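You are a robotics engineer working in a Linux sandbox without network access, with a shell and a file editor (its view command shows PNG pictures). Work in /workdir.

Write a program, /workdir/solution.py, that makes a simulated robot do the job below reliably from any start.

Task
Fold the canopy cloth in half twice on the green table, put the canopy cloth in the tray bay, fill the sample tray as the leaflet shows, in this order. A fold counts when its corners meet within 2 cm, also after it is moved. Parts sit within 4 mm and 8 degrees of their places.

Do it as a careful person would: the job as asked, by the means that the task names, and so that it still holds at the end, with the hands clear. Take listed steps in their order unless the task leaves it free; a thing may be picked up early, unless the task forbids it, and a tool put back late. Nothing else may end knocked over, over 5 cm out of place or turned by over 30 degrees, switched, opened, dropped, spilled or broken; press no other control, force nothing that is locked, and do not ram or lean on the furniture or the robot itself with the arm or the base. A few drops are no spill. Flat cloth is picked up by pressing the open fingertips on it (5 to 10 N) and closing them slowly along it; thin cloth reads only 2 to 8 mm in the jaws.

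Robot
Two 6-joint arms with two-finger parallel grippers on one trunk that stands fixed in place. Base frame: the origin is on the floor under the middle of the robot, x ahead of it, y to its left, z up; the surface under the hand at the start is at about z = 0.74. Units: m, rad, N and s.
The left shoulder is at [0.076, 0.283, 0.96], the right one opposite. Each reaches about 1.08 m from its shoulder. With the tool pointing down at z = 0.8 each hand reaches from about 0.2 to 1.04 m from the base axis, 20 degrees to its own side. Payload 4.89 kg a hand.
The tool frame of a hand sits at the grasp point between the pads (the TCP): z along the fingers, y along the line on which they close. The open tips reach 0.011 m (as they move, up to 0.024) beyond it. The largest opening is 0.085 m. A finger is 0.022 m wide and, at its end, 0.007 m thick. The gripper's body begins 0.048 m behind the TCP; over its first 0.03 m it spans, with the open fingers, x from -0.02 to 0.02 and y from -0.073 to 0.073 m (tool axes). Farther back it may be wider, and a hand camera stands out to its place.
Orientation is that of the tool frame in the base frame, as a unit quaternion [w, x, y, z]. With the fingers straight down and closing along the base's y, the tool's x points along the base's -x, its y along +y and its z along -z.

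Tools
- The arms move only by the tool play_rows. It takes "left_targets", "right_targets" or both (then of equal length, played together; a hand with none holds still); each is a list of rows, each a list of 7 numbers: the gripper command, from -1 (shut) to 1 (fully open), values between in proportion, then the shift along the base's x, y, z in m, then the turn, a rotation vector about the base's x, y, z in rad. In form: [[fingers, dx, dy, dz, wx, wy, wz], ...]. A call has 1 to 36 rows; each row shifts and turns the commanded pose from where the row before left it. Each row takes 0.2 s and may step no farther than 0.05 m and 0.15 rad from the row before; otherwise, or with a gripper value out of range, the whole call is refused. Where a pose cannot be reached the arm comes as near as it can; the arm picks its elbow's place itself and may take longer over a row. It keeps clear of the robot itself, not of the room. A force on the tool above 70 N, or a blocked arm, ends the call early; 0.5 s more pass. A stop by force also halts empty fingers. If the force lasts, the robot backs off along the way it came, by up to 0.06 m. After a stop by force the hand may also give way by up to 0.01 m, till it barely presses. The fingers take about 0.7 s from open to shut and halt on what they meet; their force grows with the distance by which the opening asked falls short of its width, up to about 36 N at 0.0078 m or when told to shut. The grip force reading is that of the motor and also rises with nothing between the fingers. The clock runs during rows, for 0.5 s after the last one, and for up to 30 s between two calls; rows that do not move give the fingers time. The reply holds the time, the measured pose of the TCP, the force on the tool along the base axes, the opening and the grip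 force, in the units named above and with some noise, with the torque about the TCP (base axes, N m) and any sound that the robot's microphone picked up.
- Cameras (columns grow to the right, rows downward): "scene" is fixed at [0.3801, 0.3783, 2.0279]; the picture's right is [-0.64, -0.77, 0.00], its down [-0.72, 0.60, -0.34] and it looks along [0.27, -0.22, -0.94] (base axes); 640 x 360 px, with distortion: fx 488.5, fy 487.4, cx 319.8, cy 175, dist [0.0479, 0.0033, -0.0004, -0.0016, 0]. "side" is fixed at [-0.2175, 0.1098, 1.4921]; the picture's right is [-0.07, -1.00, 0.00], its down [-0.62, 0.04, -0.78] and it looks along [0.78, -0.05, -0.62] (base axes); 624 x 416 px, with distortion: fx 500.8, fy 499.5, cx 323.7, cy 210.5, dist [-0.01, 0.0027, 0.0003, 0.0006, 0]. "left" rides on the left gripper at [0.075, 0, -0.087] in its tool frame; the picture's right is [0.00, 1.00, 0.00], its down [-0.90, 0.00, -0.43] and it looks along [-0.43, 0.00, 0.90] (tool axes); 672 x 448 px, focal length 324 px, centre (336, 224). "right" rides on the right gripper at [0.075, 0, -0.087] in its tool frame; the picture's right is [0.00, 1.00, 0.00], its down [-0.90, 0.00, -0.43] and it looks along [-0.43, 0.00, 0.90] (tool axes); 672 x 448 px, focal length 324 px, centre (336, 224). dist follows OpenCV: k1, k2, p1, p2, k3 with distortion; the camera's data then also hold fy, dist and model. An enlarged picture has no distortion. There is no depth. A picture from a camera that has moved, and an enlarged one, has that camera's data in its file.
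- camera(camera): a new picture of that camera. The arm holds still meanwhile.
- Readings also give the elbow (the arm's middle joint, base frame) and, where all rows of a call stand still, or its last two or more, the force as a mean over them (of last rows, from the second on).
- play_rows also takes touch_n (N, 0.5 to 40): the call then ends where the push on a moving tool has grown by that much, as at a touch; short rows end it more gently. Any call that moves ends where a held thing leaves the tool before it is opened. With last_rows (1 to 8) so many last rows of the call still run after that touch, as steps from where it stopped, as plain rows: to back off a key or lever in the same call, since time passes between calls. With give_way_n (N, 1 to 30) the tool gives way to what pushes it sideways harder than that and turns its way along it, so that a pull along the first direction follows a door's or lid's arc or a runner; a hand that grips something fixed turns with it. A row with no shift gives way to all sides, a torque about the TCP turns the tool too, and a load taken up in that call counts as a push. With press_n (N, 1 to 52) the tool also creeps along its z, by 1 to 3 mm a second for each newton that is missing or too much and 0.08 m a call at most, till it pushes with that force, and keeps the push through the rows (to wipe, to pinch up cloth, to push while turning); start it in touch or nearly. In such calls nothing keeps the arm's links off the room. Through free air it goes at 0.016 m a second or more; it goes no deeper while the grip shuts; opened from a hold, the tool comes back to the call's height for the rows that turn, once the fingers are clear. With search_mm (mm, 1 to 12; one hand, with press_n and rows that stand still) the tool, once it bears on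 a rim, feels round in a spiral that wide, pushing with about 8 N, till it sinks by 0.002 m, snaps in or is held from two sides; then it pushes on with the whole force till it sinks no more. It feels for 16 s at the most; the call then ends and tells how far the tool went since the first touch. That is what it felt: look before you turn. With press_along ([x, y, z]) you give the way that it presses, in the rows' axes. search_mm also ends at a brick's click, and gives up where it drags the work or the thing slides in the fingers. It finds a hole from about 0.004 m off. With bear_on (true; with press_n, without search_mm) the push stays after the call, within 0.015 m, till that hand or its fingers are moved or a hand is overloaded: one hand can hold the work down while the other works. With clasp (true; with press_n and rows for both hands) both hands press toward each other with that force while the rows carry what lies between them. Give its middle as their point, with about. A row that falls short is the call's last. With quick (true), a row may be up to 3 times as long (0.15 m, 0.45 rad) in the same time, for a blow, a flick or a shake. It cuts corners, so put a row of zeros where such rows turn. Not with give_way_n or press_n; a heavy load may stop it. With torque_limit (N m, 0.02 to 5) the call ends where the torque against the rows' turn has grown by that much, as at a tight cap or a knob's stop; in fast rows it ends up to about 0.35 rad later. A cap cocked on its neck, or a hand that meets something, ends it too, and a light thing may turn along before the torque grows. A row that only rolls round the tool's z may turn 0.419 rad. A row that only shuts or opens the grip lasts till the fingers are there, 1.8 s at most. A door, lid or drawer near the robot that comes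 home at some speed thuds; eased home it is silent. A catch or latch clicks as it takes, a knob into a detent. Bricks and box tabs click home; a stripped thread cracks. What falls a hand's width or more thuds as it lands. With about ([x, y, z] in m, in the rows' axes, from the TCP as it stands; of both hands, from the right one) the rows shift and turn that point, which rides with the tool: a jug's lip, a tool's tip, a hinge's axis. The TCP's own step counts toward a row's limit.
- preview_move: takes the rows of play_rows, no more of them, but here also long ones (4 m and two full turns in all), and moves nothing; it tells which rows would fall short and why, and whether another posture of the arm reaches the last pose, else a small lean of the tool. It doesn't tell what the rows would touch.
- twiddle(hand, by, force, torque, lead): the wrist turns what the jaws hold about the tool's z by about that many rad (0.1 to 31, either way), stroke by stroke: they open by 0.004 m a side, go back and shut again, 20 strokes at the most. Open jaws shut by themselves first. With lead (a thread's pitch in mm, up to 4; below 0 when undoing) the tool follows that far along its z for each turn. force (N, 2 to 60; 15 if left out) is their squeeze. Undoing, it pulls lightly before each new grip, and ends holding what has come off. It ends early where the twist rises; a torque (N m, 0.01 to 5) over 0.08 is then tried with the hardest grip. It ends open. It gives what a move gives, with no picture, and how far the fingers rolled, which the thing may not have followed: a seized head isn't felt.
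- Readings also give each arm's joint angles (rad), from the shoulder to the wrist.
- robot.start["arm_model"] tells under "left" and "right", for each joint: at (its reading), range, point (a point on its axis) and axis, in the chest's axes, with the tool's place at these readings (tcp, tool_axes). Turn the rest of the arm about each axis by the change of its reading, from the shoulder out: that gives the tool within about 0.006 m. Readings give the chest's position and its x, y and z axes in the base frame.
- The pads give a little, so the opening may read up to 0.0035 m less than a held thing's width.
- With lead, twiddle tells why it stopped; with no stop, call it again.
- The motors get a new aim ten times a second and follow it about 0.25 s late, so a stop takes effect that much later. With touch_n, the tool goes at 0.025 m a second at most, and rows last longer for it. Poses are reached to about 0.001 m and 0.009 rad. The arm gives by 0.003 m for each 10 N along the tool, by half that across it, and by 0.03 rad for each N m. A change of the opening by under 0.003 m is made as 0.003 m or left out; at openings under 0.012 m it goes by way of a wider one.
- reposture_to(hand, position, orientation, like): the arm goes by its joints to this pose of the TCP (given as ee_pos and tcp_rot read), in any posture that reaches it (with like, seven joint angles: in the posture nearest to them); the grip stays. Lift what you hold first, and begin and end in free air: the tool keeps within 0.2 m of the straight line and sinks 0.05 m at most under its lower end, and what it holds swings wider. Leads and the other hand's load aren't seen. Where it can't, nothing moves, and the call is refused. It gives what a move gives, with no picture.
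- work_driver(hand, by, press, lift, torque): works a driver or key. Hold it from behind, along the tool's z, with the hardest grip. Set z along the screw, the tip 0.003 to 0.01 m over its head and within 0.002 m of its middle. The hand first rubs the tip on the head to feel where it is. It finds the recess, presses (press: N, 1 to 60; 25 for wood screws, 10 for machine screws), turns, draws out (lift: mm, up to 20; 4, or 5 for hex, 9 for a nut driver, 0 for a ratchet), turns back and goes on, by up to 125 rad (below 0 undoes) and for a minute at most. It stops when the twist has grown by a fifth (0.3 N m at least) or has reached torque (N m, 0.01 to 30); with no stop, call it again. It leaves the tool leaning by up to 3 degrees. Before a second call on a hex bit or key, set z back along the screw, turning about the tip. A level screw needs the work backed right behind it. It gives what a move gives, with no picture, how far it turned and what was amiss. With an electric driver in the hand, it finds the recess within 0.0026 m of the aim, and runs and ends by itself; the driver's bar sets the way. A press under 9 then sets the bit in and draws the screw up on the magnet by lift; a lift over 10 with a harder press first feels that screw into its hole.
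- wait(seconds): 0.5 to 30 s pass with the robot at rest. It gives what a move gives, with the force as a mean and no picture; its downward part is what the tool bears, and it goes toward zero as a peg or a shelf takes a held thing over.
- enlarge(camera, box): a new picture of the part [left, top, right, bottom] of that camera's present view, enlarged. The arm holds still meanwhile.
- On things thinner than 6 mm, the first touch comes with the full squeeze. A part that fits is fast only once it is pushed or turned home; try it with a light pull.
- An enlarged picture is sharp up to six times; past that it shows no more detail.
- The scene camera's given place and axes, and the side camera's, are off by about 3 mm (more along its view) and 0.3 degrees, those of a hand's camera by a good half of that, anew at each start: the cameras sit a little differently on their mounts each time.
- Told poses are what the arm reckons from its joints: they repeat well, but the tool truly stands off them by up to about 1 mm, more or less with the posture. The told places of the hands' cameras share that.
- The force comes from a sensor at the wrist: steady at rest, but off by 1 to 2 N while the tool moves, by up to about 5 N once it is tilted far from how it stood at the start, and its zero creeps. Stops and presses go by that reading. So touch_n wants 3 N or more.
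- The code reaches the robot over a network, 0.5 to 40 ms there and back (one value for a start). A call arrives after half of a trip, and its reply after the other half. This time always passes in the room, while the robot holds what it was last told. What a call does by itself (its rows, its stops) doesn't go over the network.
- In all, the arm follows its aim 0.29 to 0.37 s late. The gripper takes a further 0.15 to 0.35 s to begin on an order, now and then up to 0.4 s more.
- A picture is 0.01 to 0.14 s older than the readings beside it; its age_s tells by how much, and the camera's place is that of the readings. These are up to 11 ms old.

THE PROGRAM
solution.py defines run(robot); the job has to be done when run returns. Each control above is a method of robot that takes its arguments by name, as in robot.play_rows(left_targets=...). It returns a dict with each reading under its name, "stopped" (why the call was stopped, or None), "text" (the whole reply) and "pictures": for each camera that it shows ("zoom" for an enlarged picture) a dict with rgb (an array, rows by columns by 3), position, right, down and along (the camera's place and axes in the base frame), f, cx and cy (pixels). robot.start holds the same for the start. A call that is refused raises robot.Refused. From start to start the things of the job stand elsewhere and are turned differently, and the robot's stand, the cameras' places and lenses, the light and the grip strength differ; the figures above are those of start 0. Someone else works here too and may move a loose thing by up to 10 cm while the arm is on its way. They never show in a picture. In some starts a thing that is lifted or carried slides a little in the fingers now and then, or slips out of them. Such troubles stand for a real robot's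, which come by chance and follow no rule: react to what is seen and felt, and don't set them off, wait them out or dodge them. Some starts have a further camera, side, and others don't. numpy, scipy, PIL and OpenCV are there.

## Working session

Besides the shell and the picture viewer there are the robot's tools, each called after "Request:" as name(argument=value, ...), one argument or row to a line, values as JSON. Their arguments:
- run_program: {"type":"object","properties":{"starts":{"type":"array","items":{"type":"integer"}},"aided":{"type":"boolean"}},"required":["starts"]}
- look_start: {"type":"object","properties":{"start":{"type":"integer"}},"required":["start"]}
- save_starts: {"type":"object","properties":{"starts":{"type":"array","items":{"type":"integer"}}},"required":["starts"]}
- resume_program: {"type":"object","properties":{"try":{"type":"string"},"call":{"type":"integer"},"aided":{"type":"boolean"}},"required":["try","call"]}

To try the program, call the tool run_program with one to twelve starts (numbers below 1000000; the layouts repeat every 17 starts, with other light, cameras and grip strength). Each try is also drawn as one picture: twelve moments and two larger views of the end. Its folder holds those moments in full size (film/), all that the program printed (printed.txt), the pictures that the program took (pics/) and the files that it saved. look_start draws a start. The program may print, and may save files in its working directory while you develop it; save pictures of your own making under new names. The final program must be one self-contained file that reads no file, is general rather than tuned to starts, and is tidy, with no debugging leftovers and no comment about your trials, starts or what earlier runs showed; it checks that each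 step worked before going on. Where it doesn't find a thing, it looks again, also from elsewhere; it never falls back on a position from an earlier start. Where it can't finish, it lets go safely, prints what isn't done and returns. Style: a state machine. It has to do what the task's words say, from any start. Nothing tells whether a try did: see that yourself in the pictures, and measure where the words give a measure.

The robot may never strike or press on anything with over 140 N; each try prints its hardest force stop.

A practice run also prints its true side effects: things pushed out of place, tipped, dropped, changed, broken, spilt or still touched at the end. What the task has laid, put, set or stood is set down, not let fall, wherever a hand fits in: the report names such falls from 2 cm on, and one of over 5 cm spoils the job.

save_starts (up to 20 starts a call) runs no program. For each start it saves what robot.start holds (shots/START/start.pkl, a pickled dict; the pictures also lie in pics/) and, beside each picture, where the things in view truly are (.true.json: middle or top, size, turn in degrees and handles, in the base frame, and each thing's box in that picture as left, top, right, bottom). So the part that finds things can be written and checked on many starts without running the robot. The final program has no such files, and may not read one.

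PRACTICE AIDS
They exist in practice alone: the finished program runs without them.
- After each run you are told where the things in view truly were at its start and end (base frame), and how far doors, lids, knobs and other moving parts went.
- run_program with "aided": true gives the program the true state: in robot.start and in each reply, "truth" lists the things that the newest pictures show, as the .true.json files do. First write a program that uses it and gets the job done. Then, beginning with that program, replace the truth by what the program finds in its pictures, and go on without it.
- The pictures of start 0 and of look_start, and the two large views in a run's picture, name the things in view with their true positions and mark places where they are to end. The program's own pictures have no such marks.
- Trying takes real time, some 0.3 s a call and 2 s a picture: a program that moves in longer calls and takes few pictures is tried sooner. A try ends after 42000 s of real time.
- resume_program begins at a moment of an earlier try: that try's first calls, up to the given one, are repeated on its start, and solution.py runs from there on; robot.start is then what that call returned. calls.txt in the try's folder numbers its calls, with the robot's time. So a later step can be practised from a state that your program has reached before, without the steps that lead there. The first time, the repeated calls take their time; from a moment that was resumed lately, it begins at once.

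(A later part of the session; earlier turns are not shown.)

```bash
cd /workdir && cat src/a_base.py
```

```text
import collections
import copy
import functools
import itertools

import cv2
import numpy as np
from scipy import ndimage, optimize
from scipy.spatial.transform import Rotation

HANDS = ("left", "right")
OUTWARD = {"left": -1.0, "right": 1.0}
UP = np.array([0.0, 0.0, 1.0])
FINGERS_DOWN = Rotation.from_quat([0, 1, 0, 0])
JAW_MAX = 0.085
LENS = np.array([0.075, 0.0, -0.087])
SIGHT = np.array([-0.18, 0.0, 0.984])


# ---------------------------------------------------------------- geometry

def norm(v):
    return float(np.linalg.norm(v))


def unit(v):
    v = np.asarray(v, float)
    return v / max(norm(v), 1e-9)


def wrap(angle, period=2 * np.pi):
    return (angle + period / 2) % period - period / 2


def heading(v):
    return float(np.arctan2(v[1], v[0]))


def toward(angle):
    return np.array([np.cos(angle), np.sin(angle)])


def left_of(v):
    return np.array([-v[1], v[0]])


def turned(v, angle):
    return np.asarray(v) @ np.array([toward(angle), left_of(toward(angle))])


def at(xy, z):
    return np.array([xy[0], xy[1], z], float)


def inside(points, size, centre=(0.0, 0.0)):
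    return (np.abs(np.asarray(points)[..., :2] - centre) <= np.asarray(size) / 2).all(-1)


class Frame:
    """A level frame, given by its origin and turn in the frame that it is based on."""

    def __init__(self, origin, yaw):
        self.origin = np.array(origin, float)
        self.yaw = float(yaw)
        self.axes = Rotation.from_euler("z", yaw).as_matrix()

    def to_base(self, p):
        return self.origin + np.asarray(p) @ self.axes.T

    def from_base(self, p):
        return (np.asarray(p) - self.origin) @ self.axes

    def nudged(self, x, y, yaw, z=0.0):
        return Frame(self.origin + [x, y, z], self.yaw + yaw)


class Pose:
    """A tool pose: place, turn about the upright, and the lean of the fingers.

    With no lean the hand's camera sits opposite to toward(yaw) and the jaws
    close across it. The lean is a level vector: where the fingers point, in rad.
    """

    def __init__(self, p, yaw, lean=(0.0, 0.0)):
        self.p = np.array(p, float)
        self.yaw = float(yaw)
        self.lean = np.array(lean, float)
        tilt = Rotation.from_rotvec([self.lean[1], -self.lean[0], 0.0])
        self.rot = tilt * Rotation.from_rotvec(self.yaw * UP) * FINGERS_DOWN
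        self.axes = self.rot.as_matrix()

    @staticmethod
    def of(p, rot):
        z = rot.apply(UP)
        lean = unit(z[:2]) * np.arccos(np.clip(-z[2], -1, 1))
        level = Rotation.from_rotvec([-lean[1], lean[0], 0.0]) * rot
        return Pose(p, heading(level.apply([-1.0, 0, 0])), lean)

    def moved(self, shift):
        return Pose(self.p + shift, self.yaw, self.lean)

    def backed(self, distance):
        return self.moved(-distance * self.axes[:, 2])

    def placed(self, p):
        return Pose(p, self.yaw, self.lean)

    def blend(self, other, s):
        return Pose(self.p + s * (other.p - self.p), self.yaw + s * (other.yaw - self.yaw),
                    self.lean + s * (other.lean - self.lean))


class View:
    """A picture with its camera's data, in a given frame."""

    def __init__(self, picture, frame):
        self.rgb = np.asarray(picture["rgb"])
        self.height, self.width = self.rgb.shape[:2]
        self.eye = frame.from_base(picture["position"])
        axes = np.array([picture[k] for k in ("right", "down", "along")], float) @ frame.axes
        self.axes = Rotation.from_matrix(axes).as_matrix()
        self.focal = np.array([picture["f"], picture.get("fy", picture["f"])], float)
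        self.centre = np.array([picture["cx"], picture["cy"]], float) - 0.5
        self.dist = np.array(picture.get("dist", np.zeros(5)), float)
        self.free = np.pad(np.ones((self.height - 4, self.width - 4), np.uint8), 2)

    def remounted(self, error):
        """The same picture from a camera that is shifted and turned by error, in its own axes."""
        view = copy.copy(self)
        view.eye = self.eye + error[:3] @ self.axes
        view.axes = Rotation.from_rotvec(error[3:]).as_matrix() @ self.axes
        return view

    def _bend(self, n):
        k1, k2, p1, p2, k3 = self.dist[:5]
        x, y = n[..., 0], n[..., 1]
        r2 = np.minimum(x * x + y * y, 3.0)
        k = 1 + r2 * (k1 + r2 * (k2 + r2 * k3))
        return np.stack([x * k + 2 * p1 * x * y + p2 * (r2 + 2 * x * x),
                         y * k + p1 * (r2 + 2 * y * y) + 2 * p2 * x * y], -1)

    def pixel(self, points):
        c = (np.asarray(points, float) - self.eye) @ self.axes.T
        n = c[..., :2] / np.maximum(c[..., 2:], 1e-4)
        return (self._bend(n) if self.dist.any() else n) * self.focal + self.centre

    def ray(self, pixels):
        seen = (np.asarray(pixels, float) - self.centre) / self.focal
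        n = seen
        if self.dist.any():
            for _ in range(6):
                n = n + seen - self._bend(n)
        return np.concatenate([n, np.ones_like(n[..., :1])], -1) @ self.axes

    def ground(self, pixels, z=0.0):
        ray = self.ray(pixels)
        return self.eye + ray * ((z - self.eye[2]) / ray[..., 2:])

    def shows(self, points):
        uv = np.round(np.clip(self.pixel(points), 0, [self.width - 1, self.height - 1])).astype(int)
        return self.free[uv[..., 1], uv[..., 0]] > 0

    def frames(self, points):
        """Whether all the points lie well before the camera, and some of them in its picture."""
        size = np.array([self.width, self.height])
        return ((points - self.eye) @ self.axes[2]).min() > 0.07 and inside(self.pixel(points), size, size / 2).any()

    def without(self, things):
        """The same picture, in which these things count as not seen."""
        view = copy.copy(self)
        view.free = self.free.copy()
        for thing in things:
            view.hide(thing.points())
        return view

    def box(self, points):
        """The part of the picture to enlarge for these points."""
        uv = self.pixel(points)
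        size = np.array([self.width, self.height])
        half = size / 2 * np.clip((np.ptp(uv, axis=0) / size).max(), 1 / 6, 1)
        centre = np.clip((uv.min(0) + uv.max(0)) / 2, half, size - half)
        return [*(centre - half), *(centre + half)]

    def hide(self, points):
        """Marks what lies behind the hull of these points as not seen."""
        points = points[(points - self.eye) @ self.axes[2] > 0.01]
        if len(points) > 2:
            hull = cv2.convexHull(np.clip(self.pixel(points), -9999, 9999).astype(np.int32))
            cv2.fillConvexPoly(self.free, hull, 0)
            cv2.polylines(self.free, [hull], True, 0, int(self.focal[0] / 30))

    def sample(self, points, image=None):
        """The picture's values at a 2-D array of points; 0 outside of it."""
        uv = np.clip(self.pixel(points), -9, 9999).astype(np.float32)
        return cv2.remap(self.rgb if image is None else image, uv[..., 0], uv[..., 1], cv2.INTER_LINEAR)


class Grid:
    """A raster over the table: columns along x, rows along y."""

    def __init__(self, low, high, step):
        self.low, self.step = np.array(low, float), step
        self.size = np.round((np.array(high) - self.low) / step).astype(int) + 1

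    def points(self, z=0.0):
        x, y = np.meshgrid(*(self.low[k] + self.step * np.arange(self.size[k]) for k in (0, 1)))
        return np.stack([x, y, np.full_like(x, z)], -1)

    def cell(self, xy):
        return (np.asarray(xy)[..., :2] - self.low) / self.step

    def place(self, cells):
        return self.low + self.step * np.asarray(cells)

    def read(self, image, xy):
        cells = self.cell(xy)
        return ndimage.map_coordinates(image, [cells[..., 1], cells[..., 0]], order=1, output=float)


class Block:
    """Something in the way: an upright prism over a rectangle with round corners."""

    def __init__(self, centre, size, top, yaw=0.0, radius=0.0):
        self.centre, self.half = np.array(centre[:2], float), np.array(size, float) / 2
        self.top, self.radius = top, radius
        self.axes = np.array([toward(yaw), left_of(toward(yaw))])

    def beside(self, points):
        out = np.abs((points[..., :2] - self.centre) @ self.axes.T) - self.half
        return np.linalg.norm(np.maximum(out, 0), axis=-1) + np.minimum(out.max(-1), 0) - self.radius

    def points(self):
        corners = self.centre + (self.half + self.radius) * [[1, 1], [1, -1], [-1, -1], [-1, 1]] @ self.axes
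        return np.array([at(xy, z) for xy in corners for z in (0.0, self.top)])

    def gap(self, points):
        beside, above = self.beside(points), points[..., 2] - self.top
        return np.hypot(np.maximum(beside, 0), np.maximum(above, 0)) + np.minimum(np.maximum(beside, above), 0)


# ---------------------------------------------------------------- the robot

def finger_length(opening):
    """How far the fingertips reach beyond the TCP."""
    return float(np.interp(opening, [0, 0.045, 0.065, JAW_MAX], [0.0235, 0.0225, 0.019, 0.012]))


@functools.lru_cache(64)
def hand_outline(opening):
    """Points on the outside of the fingers, and of the rest of the hand, in tool axes."""
    def skin(profile):
        rings = np.vstack([np.linspace(a, b, 5) for a, b in zip(profile, profile[1:])])
        return np.vstack([rings * [x, y, 1] for x in (-1, 0, 1) for y in (-1, 1)])

    half, tip = opening / 2, finger_length(opening)
    knuckle = 0.061 + 0.1 * opening, -0.061 - 0.29 * opening
    fingers = skin([(0.011, half, tip - 0.037), (0.011, half, tip), (0.011, half + 0.007, tip),
                    (0.008, half + 0.013, tip - 0.006), (0.008, half + 0.013, tip - 0.036)])
    body = skin([(0.014, half + 0.014, tip - 0.038), (0.014, half + 0.031, tip - 0.045),
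                 (0.014, *knuckle), (0.037, 0.03, -0.1), (0.037, 0.03, -0.15)])
    palm = skin([(0.019, 0.0, -0.047), (0.019, 0.025, -0.047)])
    camera = [(x, y, z) for x, z in ((0.088, -0.082), (0.066, -0.092), (0.097, -0.103), (-0.052, -0.082))
              for y in (-0.013, 0.013)]
    return fingers, np.vstack([body, palm, camera])


Posture = collections.namedtuple("Posture", "stretch pitch roll spine")


class Arm:
    """What one arm can reach, from the robot's own model of it."""

    THICK = np.array([0.07] * 7 + [0.06, 0.06, 0.05])

    def __init__(self, start, hand):
        model = start["arm_model"][hand]
        point = np.array(model["point"]) + start["chest position"]
        tcp = np.array(model["tcp"]) + start["chest position"]
        across = np.array(model["axis"][1])
        self.root = at(point[0], point[1][2])
        self.upper = norm(np.cross(point[3] - point[1], across))
        self.fore = norm(np.cross(point[4] - point[3], across))
        self.offset = float((point[5] - point[0]) @ across)
        self.wrist = float((point[6] - point[5]) @ np.cross(across, UP))
        self.tool = norm(np.cross(tcp - point[5], model["axis"][5]))

    def posture(self, p, axes):
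        """The share of its length that the arm stretches, the wrist's pitch and roll, and points along the arm."""
        x, _, z = axes.T
        head = p - self.tool * z
        bearing = self.bearing(head)
        ahead = at(toward(bearing), 0)
        outward = unit(np.cross(z, np.cross(UP, ahead)))
        wrist = head - self.wrist * outward
        far, high = (wrist - self.root) @ ahead, wrist[2] - self.root[2]
        span = np.hypot(far, high)
        rise = np.arctan2(high, far) + np.arccos(np.clip(
            (self.upper ** 2 + span ** 2 - self.fore ** 2) / (2 * self.upper * span), -1, 1))
        elbow = self.root + self.upper * (np.cos(rise) * ahead + np.sin(rise) * UP)
        end = self.root + far * ahead + high * UP
        spine = np.vstack([np.linspace(elbow, end, 6), (end + wrist) / 2, wrist, wrist - 0.03 * outward, head])
        roll = np.arctan2(np.cross(-x, outward) @ z, -x @ outward)
        pitch = heading([(end - elbow)[2], (end - elbow) @ ahead]) % (2 * np.pi) + heading([outward @ ahead, outward[2]])
        return Posture(float(span / (self.upper + self.fore)), pitch, float(roll), spine)

    def bearing(self, p):
        w = p - self.root
        return heading(w) - float(np.arcsin(np.clip(self.offset / max(norm(w[:2]), 1e-6), -1, 1)))


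class Rig:
    """Moves and pictures, in the frame of the work place."""

    STRETCH = 0.978
    PITCH = 4.68
    ROLL = 2.9
    FLOORS = ("table", "plate")

    def __init__(self, robot):
        self.robot = robot
        self.last = robot.start
        self.arms = {hand: Arm(robot.start, hand) for hand in HANDS}
        self.jaws = {hand: JAW_MAX for hand in HANDS}
        self.frame = Frame([0, 0, 0], 0)
        self.mounts = {hand: np.zeros(6) for hand in HANDS}
        self.blocks = {}

    def call(self, control, **arguments):
        reply = getattr(self.robot, control)(**arguments)
        if "left_ee_pos" in reply:
            self.last = reply
        return reply

    def view(self, camera, box=None):
        """A new picture, or that part of it enlarged."""
        if box is None:
            picture = self.call("camera", camera=camera)["pictures"][camera]
        else:
            picture = self.call("enlarge", camera=camera, box=[int(round(v)) for v in box])["pictures"]["zoom"]
        view = View(picture, self.frame)
        if camera in HANDS:
            pose = self.pose(camera)
            fingers, body = hand_outline(self.width(camera))
            for part in (fingers, body[body[:, 0] < 0.02]):
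                for side in (-1, 1):
                    view.hide(pose.p + part[part[:, 1] * side >= 0] @ pose.axes.T)
            view = view.remounted(self.mounts[camera])
        return view

    def wait(self, seconds):
        self.call("wait", seconds=seconds)

    def width(self, hand):
        return self.last[hand + "_width"]

    def force(self, hand):
        return np.array(self.last[hand + "_contact_force"]) @ self.frame.axes

    def pose(self, hand):
        w, x, y, z = self.last[hand + "_tcp_rot"]
        rot = Rotation.from_euler("z", -self.frame.yaw) * Rotation.from_quat([x, y, z, w])
        return Pose.of(self.frame.from_base(self.last[hand + "_ee_pos"]), rot)

    def tip(self, hand):
        pose = self.pose(hand)
        return pose.p + finger_length(self.width(hand)) * pose.axes[:, 2]

    def posture(self, hand, pose):
        posture = self.arms[hand].posture(self.frame.to_base(pose.p), self.frame.axes @ pose.axes)
        return posture._replace(spine=self.frame.from_base(posture.spine))

    def bearing(self, hand, p):
        """The yaw at which the hand at p has its camera toward the arm."""
        return self.arms[hand].bearing(self.frame.to_base(p)) - self.frame.yaw

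    def reaches(self, hand, pose):
        posture = self.posture(hand, pose)
        return posture.stretch <= self.STRETCH and posture.pitch <= self.PITCH and abs(posture.roll) <= self.ROLL

    def room(self, hand, pose, opening=0.0, without=()):
        """The least gap between the hand or its arm and the known things; fingers may touch what is worked on."""
        fingers, body = (pose.p + points @ pose.axes.T for points in hand_outline(opening))
        points = np.vstack([self.posture(hand, pose).spine, body, fingers])
        thick = np.pad(Arm.THICK, (0, len(body) + len(fingers)))
        return min((float((block.gap(points) - thick)[:-len(fingers) if name in self.FLOORS else None].min())
                    for name, block in self.blocks.items() if name not in without), default=1.0)

    def room_along(self, hand, path):
        """The least room on the way from where the hand is through these poses."""
        poses = [self.unwound(hand, pose) for pose in [self.pose(hand), *path]]
        return min(self.room(hand, a.blend(b, s), self.jaws[hand])
                   for a, b in zip(poses, poses[1:]) for s in np.linspace(0.1, 1, 10))

    def apart(self, poses):
        """The least distance between the middle lines of the two arms at these poses."""
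        left, right = (self.posture(hand, poses[hand]).spine for hand in HANDS)
        return float(np.linalg.norm(left[:, None] - right, axis=-1).min())

    def tipped(self, hand, tip, yaw, lean=(0.0, 0.0), way=None, opening=0.0, most=1.1):
        """The pose with the fingertips at tip that leans no farther along way than the reach needs, or None."""
        way = toward(self.bearing(hand, tip)) if way is None else way
        for more in np.arange(0.0, most, 0.04):
            pose = Pose(tip, yaw, np.asarray(lean) + more * way)
            pose = pose.moved(-finger_length(opening) * pose.axes[:, 2])
            if self.reaches(hand, pose):
                return pose
        return None

    def facing(self, hand, target, distance, yaw=None, sight=SIGHT, pitch=0.0):
        """The steepest pose from which the hand's camera has the target along sight, in the tool's axes."""
        way = self.bearing(hand, target)
        yaw = way if yaw is None else yaw
        for lean in np.arange(0.0, 1.1, 0.05):
            pose = Pose(target, yaw, pitch * toward(yaw) + lean * toward(way))
            pose = pose.moved(-pose.axes @ (LENS + distance * sight))
            if self.reaches(hand, pose):
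                break
        return pose

    def unwound(self, hand, pose):
        """The pose with its yaw counted the way that the wrist can roll."""
        bearing = self.bearing(hand, pose.p)
        return Pose(pose.p, bearing + wrap(pose.yaw - bearing), pose.lean)

    def move(self, paths, speed=0.22, turn=0.7, jaws=None, **options):
        """Takes each hand through its list of poses, both in step; True unless it was stopped."""
        for hand, opening in (jaws or {}).items():
            self.jaws[hand] = opening
        paths = {hand: [self.unwound(hand, pose) for pose in [self.pose(hand)] + list(path)]
                 for hand, path in paths.items()}
        legs = len(next(iter(paths.values()))) - 1
        spans = [max(max(norm(p[k + 1].p - p[k].p) / speed,
                         (abs(p[k + 1].yaw - p[k].yaw) + norm(p[k + 1].lean - p[k].lean)) / turn, 1e-6)
                     for p in paths.values()) for k in range(legs)]
        ends = np.concatenate([[0], np.cumsum(spans)])
        count = int(np.ceil(ends[-1] / 0.2))
        pace = np.ones(count) if count < 3 else np.array([0.35, 0.75] + [1.0] * (count - 2) + [0.7, 0.3])
        marks = np.interp(np.cumsum(pace) / pace.sum() * ends[-1], ends, np.arange(legs + 1))
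        rows = {}
        for hand, path in paths.items():
            poses = [path[0]]
            for mark in marks:
                k = min(int(mark), legs - 1)
                poses.append(path[k].blend(path[k + 1], mark - k))
            rows[hand] = [self.row(hand, b.p - a.p, (b.rot * a.rot.inv()).as_rotvec())
                          for a, b in zip(poses, poses[1:])]
        return self.play(rows, **options)

    def go(self, hand, *poses, jaws=None, **options):
        return self.move({hand: poses}, jaws=None if jaws is None else {hand: jaws}, **options)

    def rest(self, hand):
        """A pose in which the hand is out of the other's way."""
        root = self.frame.from_base(self.arms[hand].root)[:2]
        p = at(root + 0.48 * unit([0.6 * OUTWARD[hand], -0.15] - root), 0.3)
        return self.tipped(hand, p, self.bearing(hand, p))

    def make_way(self, hand, pose, jaws=None):
        """Takes the hand to a pose in free air, and the other hand to its rest."""
        other = HANDS[hand == "left"]
        paths = {hand: [pose]}
        if norm(self.pose(other).p - self.rest(other).p) > 0.02:
            paths[other] = [self.rest(other)]
            if norm((self.pose(other).p - pose.p)[:2]) < 0.25:
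                self.move({other: paths.pop(other)})
        return self.move(paths, jaws=None if jaws is None else {hand: jaws})

    def row(self, hand, shift=(0, 0, 0), spin=(0, 0, 0), jaws=None):
        opening = self.jaws[hand] if jaws is None else jaws
        command = np.clip(2 * opening / JAW_MAX - 1, -1, 1)
        return [float(v) for v in (command, *self.frame.axes @ shift, *self.frame.axes @ spin)]

    def play(self, rows, **options):
        count = len(next(iter(rows.values())))
        for first in range(0, count, 36):
            part = {hand + "_targets": r[first:first + 36] for hand, r in rows.items()}
            if self.call("play_rows", **part, **options)["stopped"]:
                return False
        return True

    def set_jaws(self, jaws):
        self.jaws.update(jaws)
        self.play({hand: [self.row(hand)] for hand in jaws})
```

```bash
cd /workdir && cat src/b_scene.py src/c_sheet.py
```

```text
# ---------------------------------------------------------------- seeing the table and the tray

TABLE_HEIGHT = 0.74
TABLE = np.array([1.2, 0.68])
FRONT = -TABLE[1] / 2
TRAY = np.array([0.212, 0.37])
RIM, PLATE, FLOOR = 0.024, 0.018, 0.005
BAY = np.array([0.0, 0.092])
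BAY_SIZE = np.array([0.2, 0.174])
SOCKETS = [(np.array([x, y]), width / 2)
           for y, widths in ((-0.023, (0.041, 0.041)), (-0.083, (0.031, 0.0364)), (-0.143, (0.02, 0.025)))
           for x, width in zip((-0.075, -0.025, 0.025, 0.075), widths + widths[::-1])]


def log_colours(rgb, blur=0.0):
    rgb = rgb.astype(np.float32)
    return np.log((cv2.GaussianBlur(rgb, (0, 0), blur) if blur else rgb) + 4)


def greenness(rgb):
    """About 1 on the table's own colour, 0 on anything else."""
    red, green, blue = log_colours(rgb, 0.7).transpose(2, 0, 1)
    excess = green - np.maximum(red, blue)
    level = np.median(excess[excess > 0.1]) if (excess > 0.1).any() else 1.0
    return np.clip(excess / level, 0, 1).astype(np.float32)


def brightness(rgb):
    return np.sqrt(rgb.astype(np.float32).mean(-1) / 255)


def locate(grid, layers, reach, yaws):
    """Where, and how turned, stencils fit best on maps; layers are (map, stencil). Gives (score, xy, yaw)."""
    reach = round(reach / grid.step) * grid.step
    points = Grid([-reach] * 2, [reach] * 2, grid.step).points()[..., :2]
    best = (-np.inf, None, 0.0)
    for yaw in yaws:
        score = 0
        for image, stencil in layers:
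            weights = stencil(turned(points, -yaw)).astype(np.float32)
            score = score + cv2.filter2D(image.astype(np.float32), -1, weights / np.abs(weights).sum(),
                                         borderType=cv2.BORDER_CONSTANT)
        _, top, _, cell = cv2.minMaxLoc(score)
        if top > best[0]:
            best = (top, grid.place(cell), yaw)
    return best


class Edges:
    """Points on the edges of a thing, in its own frame, with normals toward the brighter side."""

    def __init__(self, points, normals):
        self.points, self.normals = np.array(points), np.array(normals)

    @staticmethod
    def line(start, end, z, count):
        """A straight edge that is brighter on its left."""
        normal = at(left_of(unit(np.subtract(end, start))), 0)
        return Edges(np.linspace(at(start, z), at(end, z), count), [normal] * count)

    @staticmethod
    def ring(centre, radius, z, count=24):
        normals = np.array([at(toward(angle), 0) for angle in np.arange(count) * 2 * np.pi / count])
        return Edges(at(centre, z) + radius * normals, normals)

    @staticmethod
    def joined(pieces):
        return Edges(np.vstack([e.points for e in pieces]), np.vstack([e.normals for e in pieces]))

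    def find(self, view, image, frame, reach, least):
        """The edges that the picture shows within reach of where the frame has them, with their pixels."""
        steps = np.linspace(-reach, reach, 41)
        probes = frame.to_base(self.points[:, None] + steps[:, None] * self.normals[:, None])
        pixel_step = np.median(np.linalg.norm(np.diff(view.pixel(probes), axis=1), axis=-1))
        blur = max(1.0, 1.0 / pixel_step)
        slope = ndimage.gaussian_filter1d(view.sample(probes, image), blur, axis=1, order=1, mode="nearest")
        if image.ndim == 3:
            slope = np.linalg.norm(slope, axis=-1)
        rows, peak = np.arange(len(slope)), slope[:, 1:-1].argmax(1) + 1
        before, top, after = (slope[rows, peak + k] for k in (-1, 0, 1))
        good = view.shows(probes).all(1) & (top * blur * 2.5 > least) & (top > np.maximum(before, after))
        shift = np.clip((after - before) / np.maximum(2 * (2 * top - before - after), 1e-9), -1, 1)
        spots = self.points + (steps[peak] + shift * (steps[1] - steps[0]))[:, None] * self.normals
        return Edges(self.points[good], self.normals[good]), view.pixel(frame.to_base(spots[good]))

    def misfit(self, view, pixels, frame):
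        heights = frame.origin[2] + self.points[:, 2:]
        return ((frame.from_base(view.ground(pixels, heights)) - self.points) * self.normals).sum(1)


def align(frame, view, layers, reaches, tolerance, turning=True):
    """Fits the frame to edges; layers are (edges, image, least step). Gives it with the number that fit."""
    misfit, free = np.array([]), np.array([1, 1, turning])
    for reach in reaches:
        found = [edges.find(view, image, frame, reach, least) for edges, image, least in layers]
        edges, pixels = Edges.joined([e for e, _ in found]), np.vstack([p for _, p in found])
        if len(pixels) < 10:
            return frame, 0
        fit = optimize.least_squares(
            lambda v: np.append(edges.misfit(view, pixels, frame.nudged(*v * free)), 0.02 * v * [1, 1, 0.1]),
            np.zeros(3), loss="cauchy", f_scale=max(tolerance / 2, reach / 8))
        frame, misfit = frame.nudged(*fit.x * free), fit.fun[:-3]
    return frame, int((np.abs(misfit) < tolerance).sum())


def find_table(views):
    """The frame at the middle of the table's top, y away from the robot, or None."""
    grid = Grid([-0.4, -1.2], [2.0, 1.2], 0.008)
    points = grid.points(TABLE_HEIGHT)
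    evidence = sum(view.shows(points) * np.where(view.sample(points, greenness(view.rgb)) > 0.5, 1.0, -0.4)
                   for view in views)
    layers = [(evidence, lambda p: inside(p, TABLE))]
    _, _, yaw = locate(grid, layers, 0.7, np.radians(np.arange(0, 180, 3)))
    score, xy, yaw = locate(grid, layers, 0.7, yaw + np.radians(np.arange(-2, 2.1, 0.5)))
    if score < 0.15:
        return None
    return Frame(at(xy, TABLE_HEIGHT), wrap(yaw + np.pi * (xy @ left_of(toward(yaw)) < 0)))


def table_error(view):
    """How the table's edges lie off the view's frame, or None if too little of them is seen."""
    x, y = TABLE / 2
    corners = [(-x, y), (-x, -y), (x, -y), (x, y)]
    edges = Edges.joined([Edges.line(a, b, 0.0, int(norm(np.subtract(a, b)) * 100)) for a, b in zip(corners, corners[1:])])
    hidden_side = ((view.eye - edges.points) * edges.normals).sum(1) > -0.02
    edges = Edges(edges.points[hidden_side], edges.normals[hidden_side])
    frame, count = align(Frame([0, 0, 0], 0), view, [(edges, greenness(view.rgb), 0.3)], (0.025, 0.01), 0.002)
    return frame if count >= 25 else None


def front_edge(view, x):
    """The y of the table's front edge at x, as a view from over the table shows it, or None."""
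    edges = Edges.line((x - 0.2, FRONT), (x + 0.2, FRONT), 0.0, 60)
    frame, count = align(Frame([0, 0, 0], 0), view, [(edges, greenness(view.rgb), 0.3)], (0.018, 0.006), 0.0015)
    return float(frame.to_base([x, FRONT, 0.0])[1]) if count >= 15 else None


class Leaflet(Block):
    """The leaflet: a board that leans back from its foot. The frame is at the middle of that foot."""

    WIDTH, DEPTH, HEIGHT, SLANT = 0.42, 0.195, 0.267, 0.55

    def __init__(self, frame):
        super().__init__(frame.to_base([0, self.DEPTH / 2, 0]), (self.WIDTH, self.DEPTH), self.HEIGHT, frame.yaw)
        self.frame = frame

    def points(self):
        side = [(0, 0), (self.SLANT * self.HEIGHT, self.HEIGHT), (self.DEPTH, 0)]
        return self.frame.to_base([(x, y, z) for x in (-self.WIDTH / 2, self.WIDTH / 2) for y, z in side])

    def gap(self, points):
        x, y, z = np.moveaxis(self.frame.from_base(points), -1, 0)
        aside = np.abs(x) - self.WIDTH / 2
        off = np.max([(self.SLANT * z - y) / np.hypot(1, self.SLANT), z - self.HEIGHT, y - self.DEPTH], 0)
        return np.hypot(np.maximum(aside, 0), np.maximum(off, 0)) + np.minimum(np.maximum(aside, off), 0)

    @staticmethod
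    def search(view):
        """The leaflet as this picture shows it, or None."""
        grid = Grid(-TABLE / 2, TABLE / 2, 0.004)
        points = grid.points()
        green = view.shows(points) * (2 * view.sample(points, greenness(view.rgb)) - 1)

        def foot(p):
            board = inside(p, (Leaflet.WIDTH, 0.04), (0, 0.02))
            return 3.0 * (inside(p, (Leaflet.WIDTH + 0.05, 0.056), (0, 0.012)) & ~board) - board

        _, xy, yaw = locate(grid, [(green, foot)], 0.26, np.radians(np.arange(-16, 17, 2)))
        x, z = Leaflet.WIDTH / 2, np.linspace(0.005, 0.11, 25)
        sides = [Edges(np.column_stack([np.full_like(z, side * x), Leaflet.SLANT * z, z]), [(side, 0, 0)] * len(z))
                 for side in (-1, 1)]
        edges = Edges.joined(sides + [Edges.line((x, 0), (-x, 0), 0.0, 40)])
        frame, count = align(Frame(at(xy, 0), yaw), view, [(edges, greenness(view.rgb), 0.3)], (0.015, 0.005), 0.002)
        return Leaflet(frame) if count >= 30 else None


class Tray:
    """Where the sample tray lies, and which of its sockets are still open."""

    def __init__(self):
        self.frame = None
        self.open = set(range(len(SOCKETS)))
        self.table_colour = np.log([105.0, 140.0, 100.0])

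    def place(self, xy, z=0.0):
        return self.frame.to_base(at(xy, z))

    def block(self):
        return Block(self.frame.origin, TRAY, RIM, self.frame.yaw)

    def plate_edges(self):
        label = [(-0.0483, -0.165), (-0.0483, -0.1768), (0.0483, -0.1768), (0.0483, -0.165)]
        return Edges.joined([Edges.ring(*SOCKETS[k], PLATE) for k in self.open]
                            + [Edges.line((0.09, 0.0034), (-0.09, 0.0034), PLATE, 36)]
                            + [Edges.line(a, b, PLATE, 8) for a, b in zip(label, label[1:] + label[:1])])

    def rim_edges(self, view):
        x, y = TRAY / 2
        sides = []
        for start, end in (((-x, 0.01 - y), (-x, y - 0.01)), ((x, y - 0.01), (x, 0.01 - y)),
                           ((x - 0.01, -y), (0.01 - x, -y))):
            side = Edges.line(start, end, 0.0, 16)
            if (self.frame.from_base(view.eye) - side.points[0]) @ side.normals[0] < 0:
                side.points[:, 2] = RIM - 0.001
            sides.append(side)
        return Edges.joined(sides)

    def search(self, view):
        """Looks for the tray all over the table, or near where it was if it has been seen before."""
        grid = Grid(-TABLE / 2 - 0.03, TABLE / 2, 0.004)
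        points = grid.points(PLATE)
        seen = view.shows(points)
        green = seen * (2 * view.sample(points, greenness(view.rgb)) - 1)
        light = view.sample(points, brightness(view.rgb))
        detail = seen * np.clip((light - cv2.GaussianBlur(light, (0, 0), 5)) / 0.06, -1, 1)

        def outline(p):
            return 3.0 * (inside(p, TRAY + 0.04) & ~inside(p, TRAY + 0.01)) - inside(p, TRAY)

        def plate(p):
            holes = sum(np.linalg.norm(p - SOCKETS[k][0], axis=-1) < SOCKETS[k][1] for k in self.open)
            return inside(p, (0.2, 0.18), (0, -0.085)) - 2.5 * holes - inside(p, (0.2, 0.03), (0, 0.02))

        known = self.frame
        yaws = known.yaw + np.radians(np.arange(-32, 33, 2)) if known else np.radians(np.arange(-180, 180, 4))
        _, xy, yaw = locate(grid, [(green, outline), (detail, plate)], 0.24, yaws)
        self.frame = Frame(at(xy, 0), yaw)
        if (not known or norm(self.frame.origin - known.origin) < 0.15) and self.follow(view, (0.01, 0.005, 0.003)):
            return True
        self.frame = known
        return False

    def follow(self, view, reaches, least=30):
        """Refines the tray's place; False if the picture does not show it near where it was."""
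        light, green = brightness(view.rgb), greenness(view.rgb)
        plate = self.plate_edges()
        frame, count = align(self.frame, view, [(plate, light, 0.04), (self.rim_edges(view), green, 0.3)], reaches, 0.001)
        if count < max(least, 0.45 * view.shows(frame.to_base(plate.points)).sum()):
            return False
        self.frame = frame
        return True

    def calibrate(self, views):
        """How the camera of these views truly sits on its mount, from how they show the sockets."""
        rings = Edges.joined([Edges.ring(*SOCKETS[k], PLATE) for k in self.open])
        found = [(view, *rings.find(view, brightness(view.rgb), self.frame, 0.003, 0.04))
                 for view in views if self.follow(view, (0.008, 0.004))]
        if len(found) < 3:
            return np.zeros(6)
        spread = np.array([0.002] * 3 + [0.004] * 3 + [0.02, 0.02, 0.05, 0.001])

        def misfit(v):
            frame = self.frame.nudged(*v[6:])
            return np.concatenate([edges.misfit(view.remounted(v[:6]), pixels, frame) / 0.0015
                                   for view, edges, pixels in found] + [v / spread])

        fit = optimize.least_squares(misfit, np.zeros(10), x_scale=spread, loss="soft_l1")
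        self.frame = self.frame.nudged(*fit.x[6:9])
        return fit.x[:6]


# ---------------------------------------------------------------- seeing the cloth

SIDE = 0.28
STRIPE_INSETS = (0.022, 0.033)
STRIPE_WIDTH = 0.012
STRIPE_PITCH = 0.056


def strip_end(view, frame):
    """The frame moved onto the far right corner of the cloth, if the picture shows that near it."""
    edges = Edges.joined([Edges.line((0.0, -0.07), (0.0, -0.01), 0.003, 20), Edges.line((-0.01, 0.0), (-0.12, 0.0), 0.003, 30)])
    found, count = align(frame, view, [(edges, 1 - greenness(view.rgb), 0.3)], (0.025, 0.008), 0.003)
    return found if count >= 32 else frame


class Tip:
    """A point of the cloth's outline, its two edges, and how like one of its own corners it looks."""

    def __init__(self, xy, edges, likeness):
        self.xy, self.edges, self.likeness = xy, edges, likeness
        self.inward = unit(edges[0] + edges[1])
        self.angle = float(np.arccos(np.clip(edges[0] @ edges[1], -1, 1)))


class Sheet:
    """The cloth as one picture shows it, mapped onto the table."""

    def __init__(self, view, centre, reach, tray, height=0.003):
        self.grid = Grid(np.asarray(centre[:2]) - reach, np.asarray(centre[:2]) + reach, 0.001)
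        points = self.grid.points(height)
        self.rgb = view.sample(points)
        self.seen = ndimage.binary_erosion(view.shows(points)) & inside(points, TABLE + [0.0, 0.2])
        self.on_green = (points[..., 1] > FRONT + 0.003) & (tray.block().beside(points) > 0.008)
        red, green, blue = log_colours(self.rgb, 1.0).transpose(2, 0, 1)
        self.stripes = green - blue + 1.5 * (green - red)
        self.mask = self._cut_out(blue - green, blue - red)
        self.area = self.mask.sum() * self.grid.step ** 2
        self.found = self.area > 0.006
        if self.found:
            rows, columns = np.nonzero(self.mask)
            self.middle = self.grid.place([columns.mean(), rows.mean()])
            self.whole = not (ndimage.binary_dilation(self.mask, iterations=3) & ~self.seen).any()
            self.outline = self._trace()
            self.depth = cv2.distanceTransform(self.mask.astype(np.uint8), cv2.DIST_L2, 5) * self.grid.step

    def _cut_out(self, blueness, depth):
        if not self.seen.any():
            return self.seen
        table = self.seen & (blueness < np.percentile(blueness[self.seen], 10) + 0.08)
        blueness, depth = blueness - np.median(blueness[table]), depth - np.median(depth[table])
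        sure = self.seen & (blueness > 0.55) & (depth > 0.5)
        likely = (sure | self.seen & self.on_green & (blueness > 0.4) & (depth > 0.22)).astype(np.uint8)
        labels, count = ndimage.label(cv2.morphologyEx(likely, cv2.MORPH_OPEN, np.ones((3, 3), np.uint8)))
        votes = np.bincount(labels[sure], minlength=count + 1)
        votes[0] = 0
        if votes.max() < 200:
            return np.zeros_like(sure)
        return ndimage.binary_fill_holes(labels == votes.argmax())

    def _trace(self):
        """The outline, counter-clockwise, a point to each millimetre."""
        contours, _ = cv2.findContours(self.mask.astype(np.uint8), cv2.RETR_EXTERNAL, cv2.CHAIN_APPROX_NONE)
        line = max(contours, key=len)
        line = line[::1 if cv2.contourArea(line, oriented=True) > 0 else -1, 0].astype(float)
        line = ndimage.gaussian_filter1d(line, 1.0, axis=0, mode="wrap")
        along = np.concatenate([[0], np.cumsum(np.linalg.norm(np.diff(line, axis=0), axis=1))])
        marks = np.arange(0, along[-1], 1.0)
        return self.grid.place(np.stack([np.interp(marks, along, line[:, k]) for k in (0, 1)], -1))

    def covers(self, xy):
        return self.grid.read(self.mask.astype(np.float32), xy)

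    def unmoved(self, view):
        """Whether another picture still shows the table around the outline, and not within it."""
        green = greenness(view.rgb)
        inward = (np.roll(self.outline, -5, 0) - np.roll(self.outline, 5, 0)) @ [[0, 100], [-100, 0]]
        within, around = (np.column_stack([self.outline + shift * inward, np.full(len(inward), 0.004)])[None]
                          for shift in (0.008, -0.008))
        colours = log_colours(view.sample(around))
        wrong = (view.sample(within, green) > 0.6) | (colours[..., 2] - colours[..., 0] > 0.7)
        seen = view.shows(within) & view.shows(around)
        return (wrong & seen).sum() <= 0.12 * seen.sum()

    def corners(self):
        """Where four straight lines along its sides meet, counter-clockwise from the near left."""
        box = cv2.boxPoints(cv2.minAreaRect(self.outline.astype(np.float32))).astype(float)
        box = np.array(sorted(box, key=lambda corner: heading(corner - box.mean(0))))
        for _ in range(2):
            lines = []
            for a, b in zip(box, np.roll(box, -1, 0)):
                along, off = turned(self.outline - a, -heading(b - a)).T
                near = (np.abs(along / norm(b - a) - 0.5) < 0.42) & (off < 0.045)
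                if near.sum() < 20:
                    return box
                lines.append(cv2.fitLine(self.outline[near].astype(np.float32), cv2.DIST_L1, 0, 1e-4, 1e-3).ravel())
            normals = np.array([left_of(line[:2]) for line in lines])
            offsets = np.array([normal @ line[2:] for normal, line in zip(normals, lines)])
            box = np.array([np.linalg.lstsq(normals[[k - 1, k]], offsets[[k - 1, k]], rcond=None)[0] for k in range(4)])
        return box

    def sides(self):
        """The lengths of its near, right, far and left sides."""
        corners = self.corners()
        return np.linalg.norm(np.roll(corners, -1, 0) - corners, axis=1)

    def flaws(self):
        """How far each corner falls short of that of the cloth laid flat."""
        short = np.maximum(SIDE - self.sides(), 0)
        missing = np.linalg.norm(self.outline - self.corners()[:, None], axis=-1).min(1)
        return missing + 0.6 * np.maximum(short, np.roll(short, 1))

    def stripe_offset(self, xy, way, band=0.01):
        """How far from xy, along way, the nearest stripe crosses."""
        steps = np.linspace(-STRIPE_PITCH, STRIPE_PITCH, 113)
        patch = xy + steps[:, None, None] * way + np.linspace(-band, band, 21)[None, :, None] * left_of(way)
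        profile = self.grid.read(self.stripes, patch).mean(1) * np.hanning(len(steps))
        return float(np.angle(profile @ np.exp(2j * np.pi * steps / STRIPE_PITCH))) * STRIPE_PITCH / (2 * np.pi)

    def carried_to(self, other, turn):
        """The map of places on this sheet to those on the other, which is it after a slide and about this turn."""
        rows, columns = np.nonzero(self.mask[::6, ::6])
        spots = self.grid.place(6 * np.column_stack([columns, rows])) - self.middle
        turn = max(turn + np.radians(np.arange(-45, 46, 5)),
                   key=lambda t: other.covers(other.middle + turned(spots, t)).mean() - 0.03 * abs(t - turn))
        return lambda xy: other.middle + turned(xy - self.middle, turn)

    def _angles(self, span):
        back, on = (np.roll(self.outline, k, 0) - self.outline for k in (span, -span))
        return np.arctan2(on[:, 0] * back[:, 1] - on[:, 1] * back[:, 0], (on * back).sum(1)) % (2 * np.pi)

    def tips(self):
        line = self.outline
        angle = np.minimum(self._angles(18), self._angles(45) + 0.1)
        sharpest = (angle == ndimage.minimum_filter1d(angle, 31, mode="wrap")) & (angle < 2.35)
        clear = ndimage.binary_erosion(self.seen, iterations=6).astype(np.float32)
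        tips = []
        for k in np.nonzero(sharpest & (self.grid.read(clear, line) > 0.5))[0]:
            edges = [unit(line[(k + sense * 30) % len(line)] - line[(k + sense * 4) % len(line)]) for sense in (1, -1)]
            xy = line[k] - 0.001 * unit(edges[0] + edges[1])
            tips.append(Tip(xy, edges, self._corner_likeness(xy, edges)))
        return tips

    def _corner_likeness(self, xy, edges):
        """At its own corners, the cloth's first stripes cross at set distances from both edges."""
        steps = np.arange(0.004, 0.047, 0.002)
        patch = xy + steps[:, None, None] * edges[0] + steps[None, :, None] * edges[1]
        inside = self.covers(patch) > 0.5
        if inside.mean() < 0.7:
            return 0.0
        seen = self.grid.read(self.stripes, patch)[inside]
        seen = unit(seen - seen.mean())
        insets = np.arange(0.014, 0.04, 0.0015)
        trust = np.exp(-0.5 * (np.abs(insets[:, None] + 0.001 - STRIPE_INSETS).min(1) / 0.007) ** 2)
        bands = np.clip((STRIPE_WIDTH / 2 - np.abs(steps - insets[:, None])) / 0.005 + 0.5, 0, 1)
        drawn = np.maximum(bands[:, None, :, None], bands[None, :, None, :])[:, :, inside]
        drawn = drawn - drawn.mean(-1, keepdims=True)
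        match = drawn @ seen / (np.linalg.norm(drawn, axis=-1) + 1e-9)
        square = np.exp(-0.5 * (np.arcsin(np.clip(edges[0] @ edges[1], -1, 1)) / 0.45) ** 2)
        return float(max((match * trust * trust[:, None]).max(), 0) * square)
```

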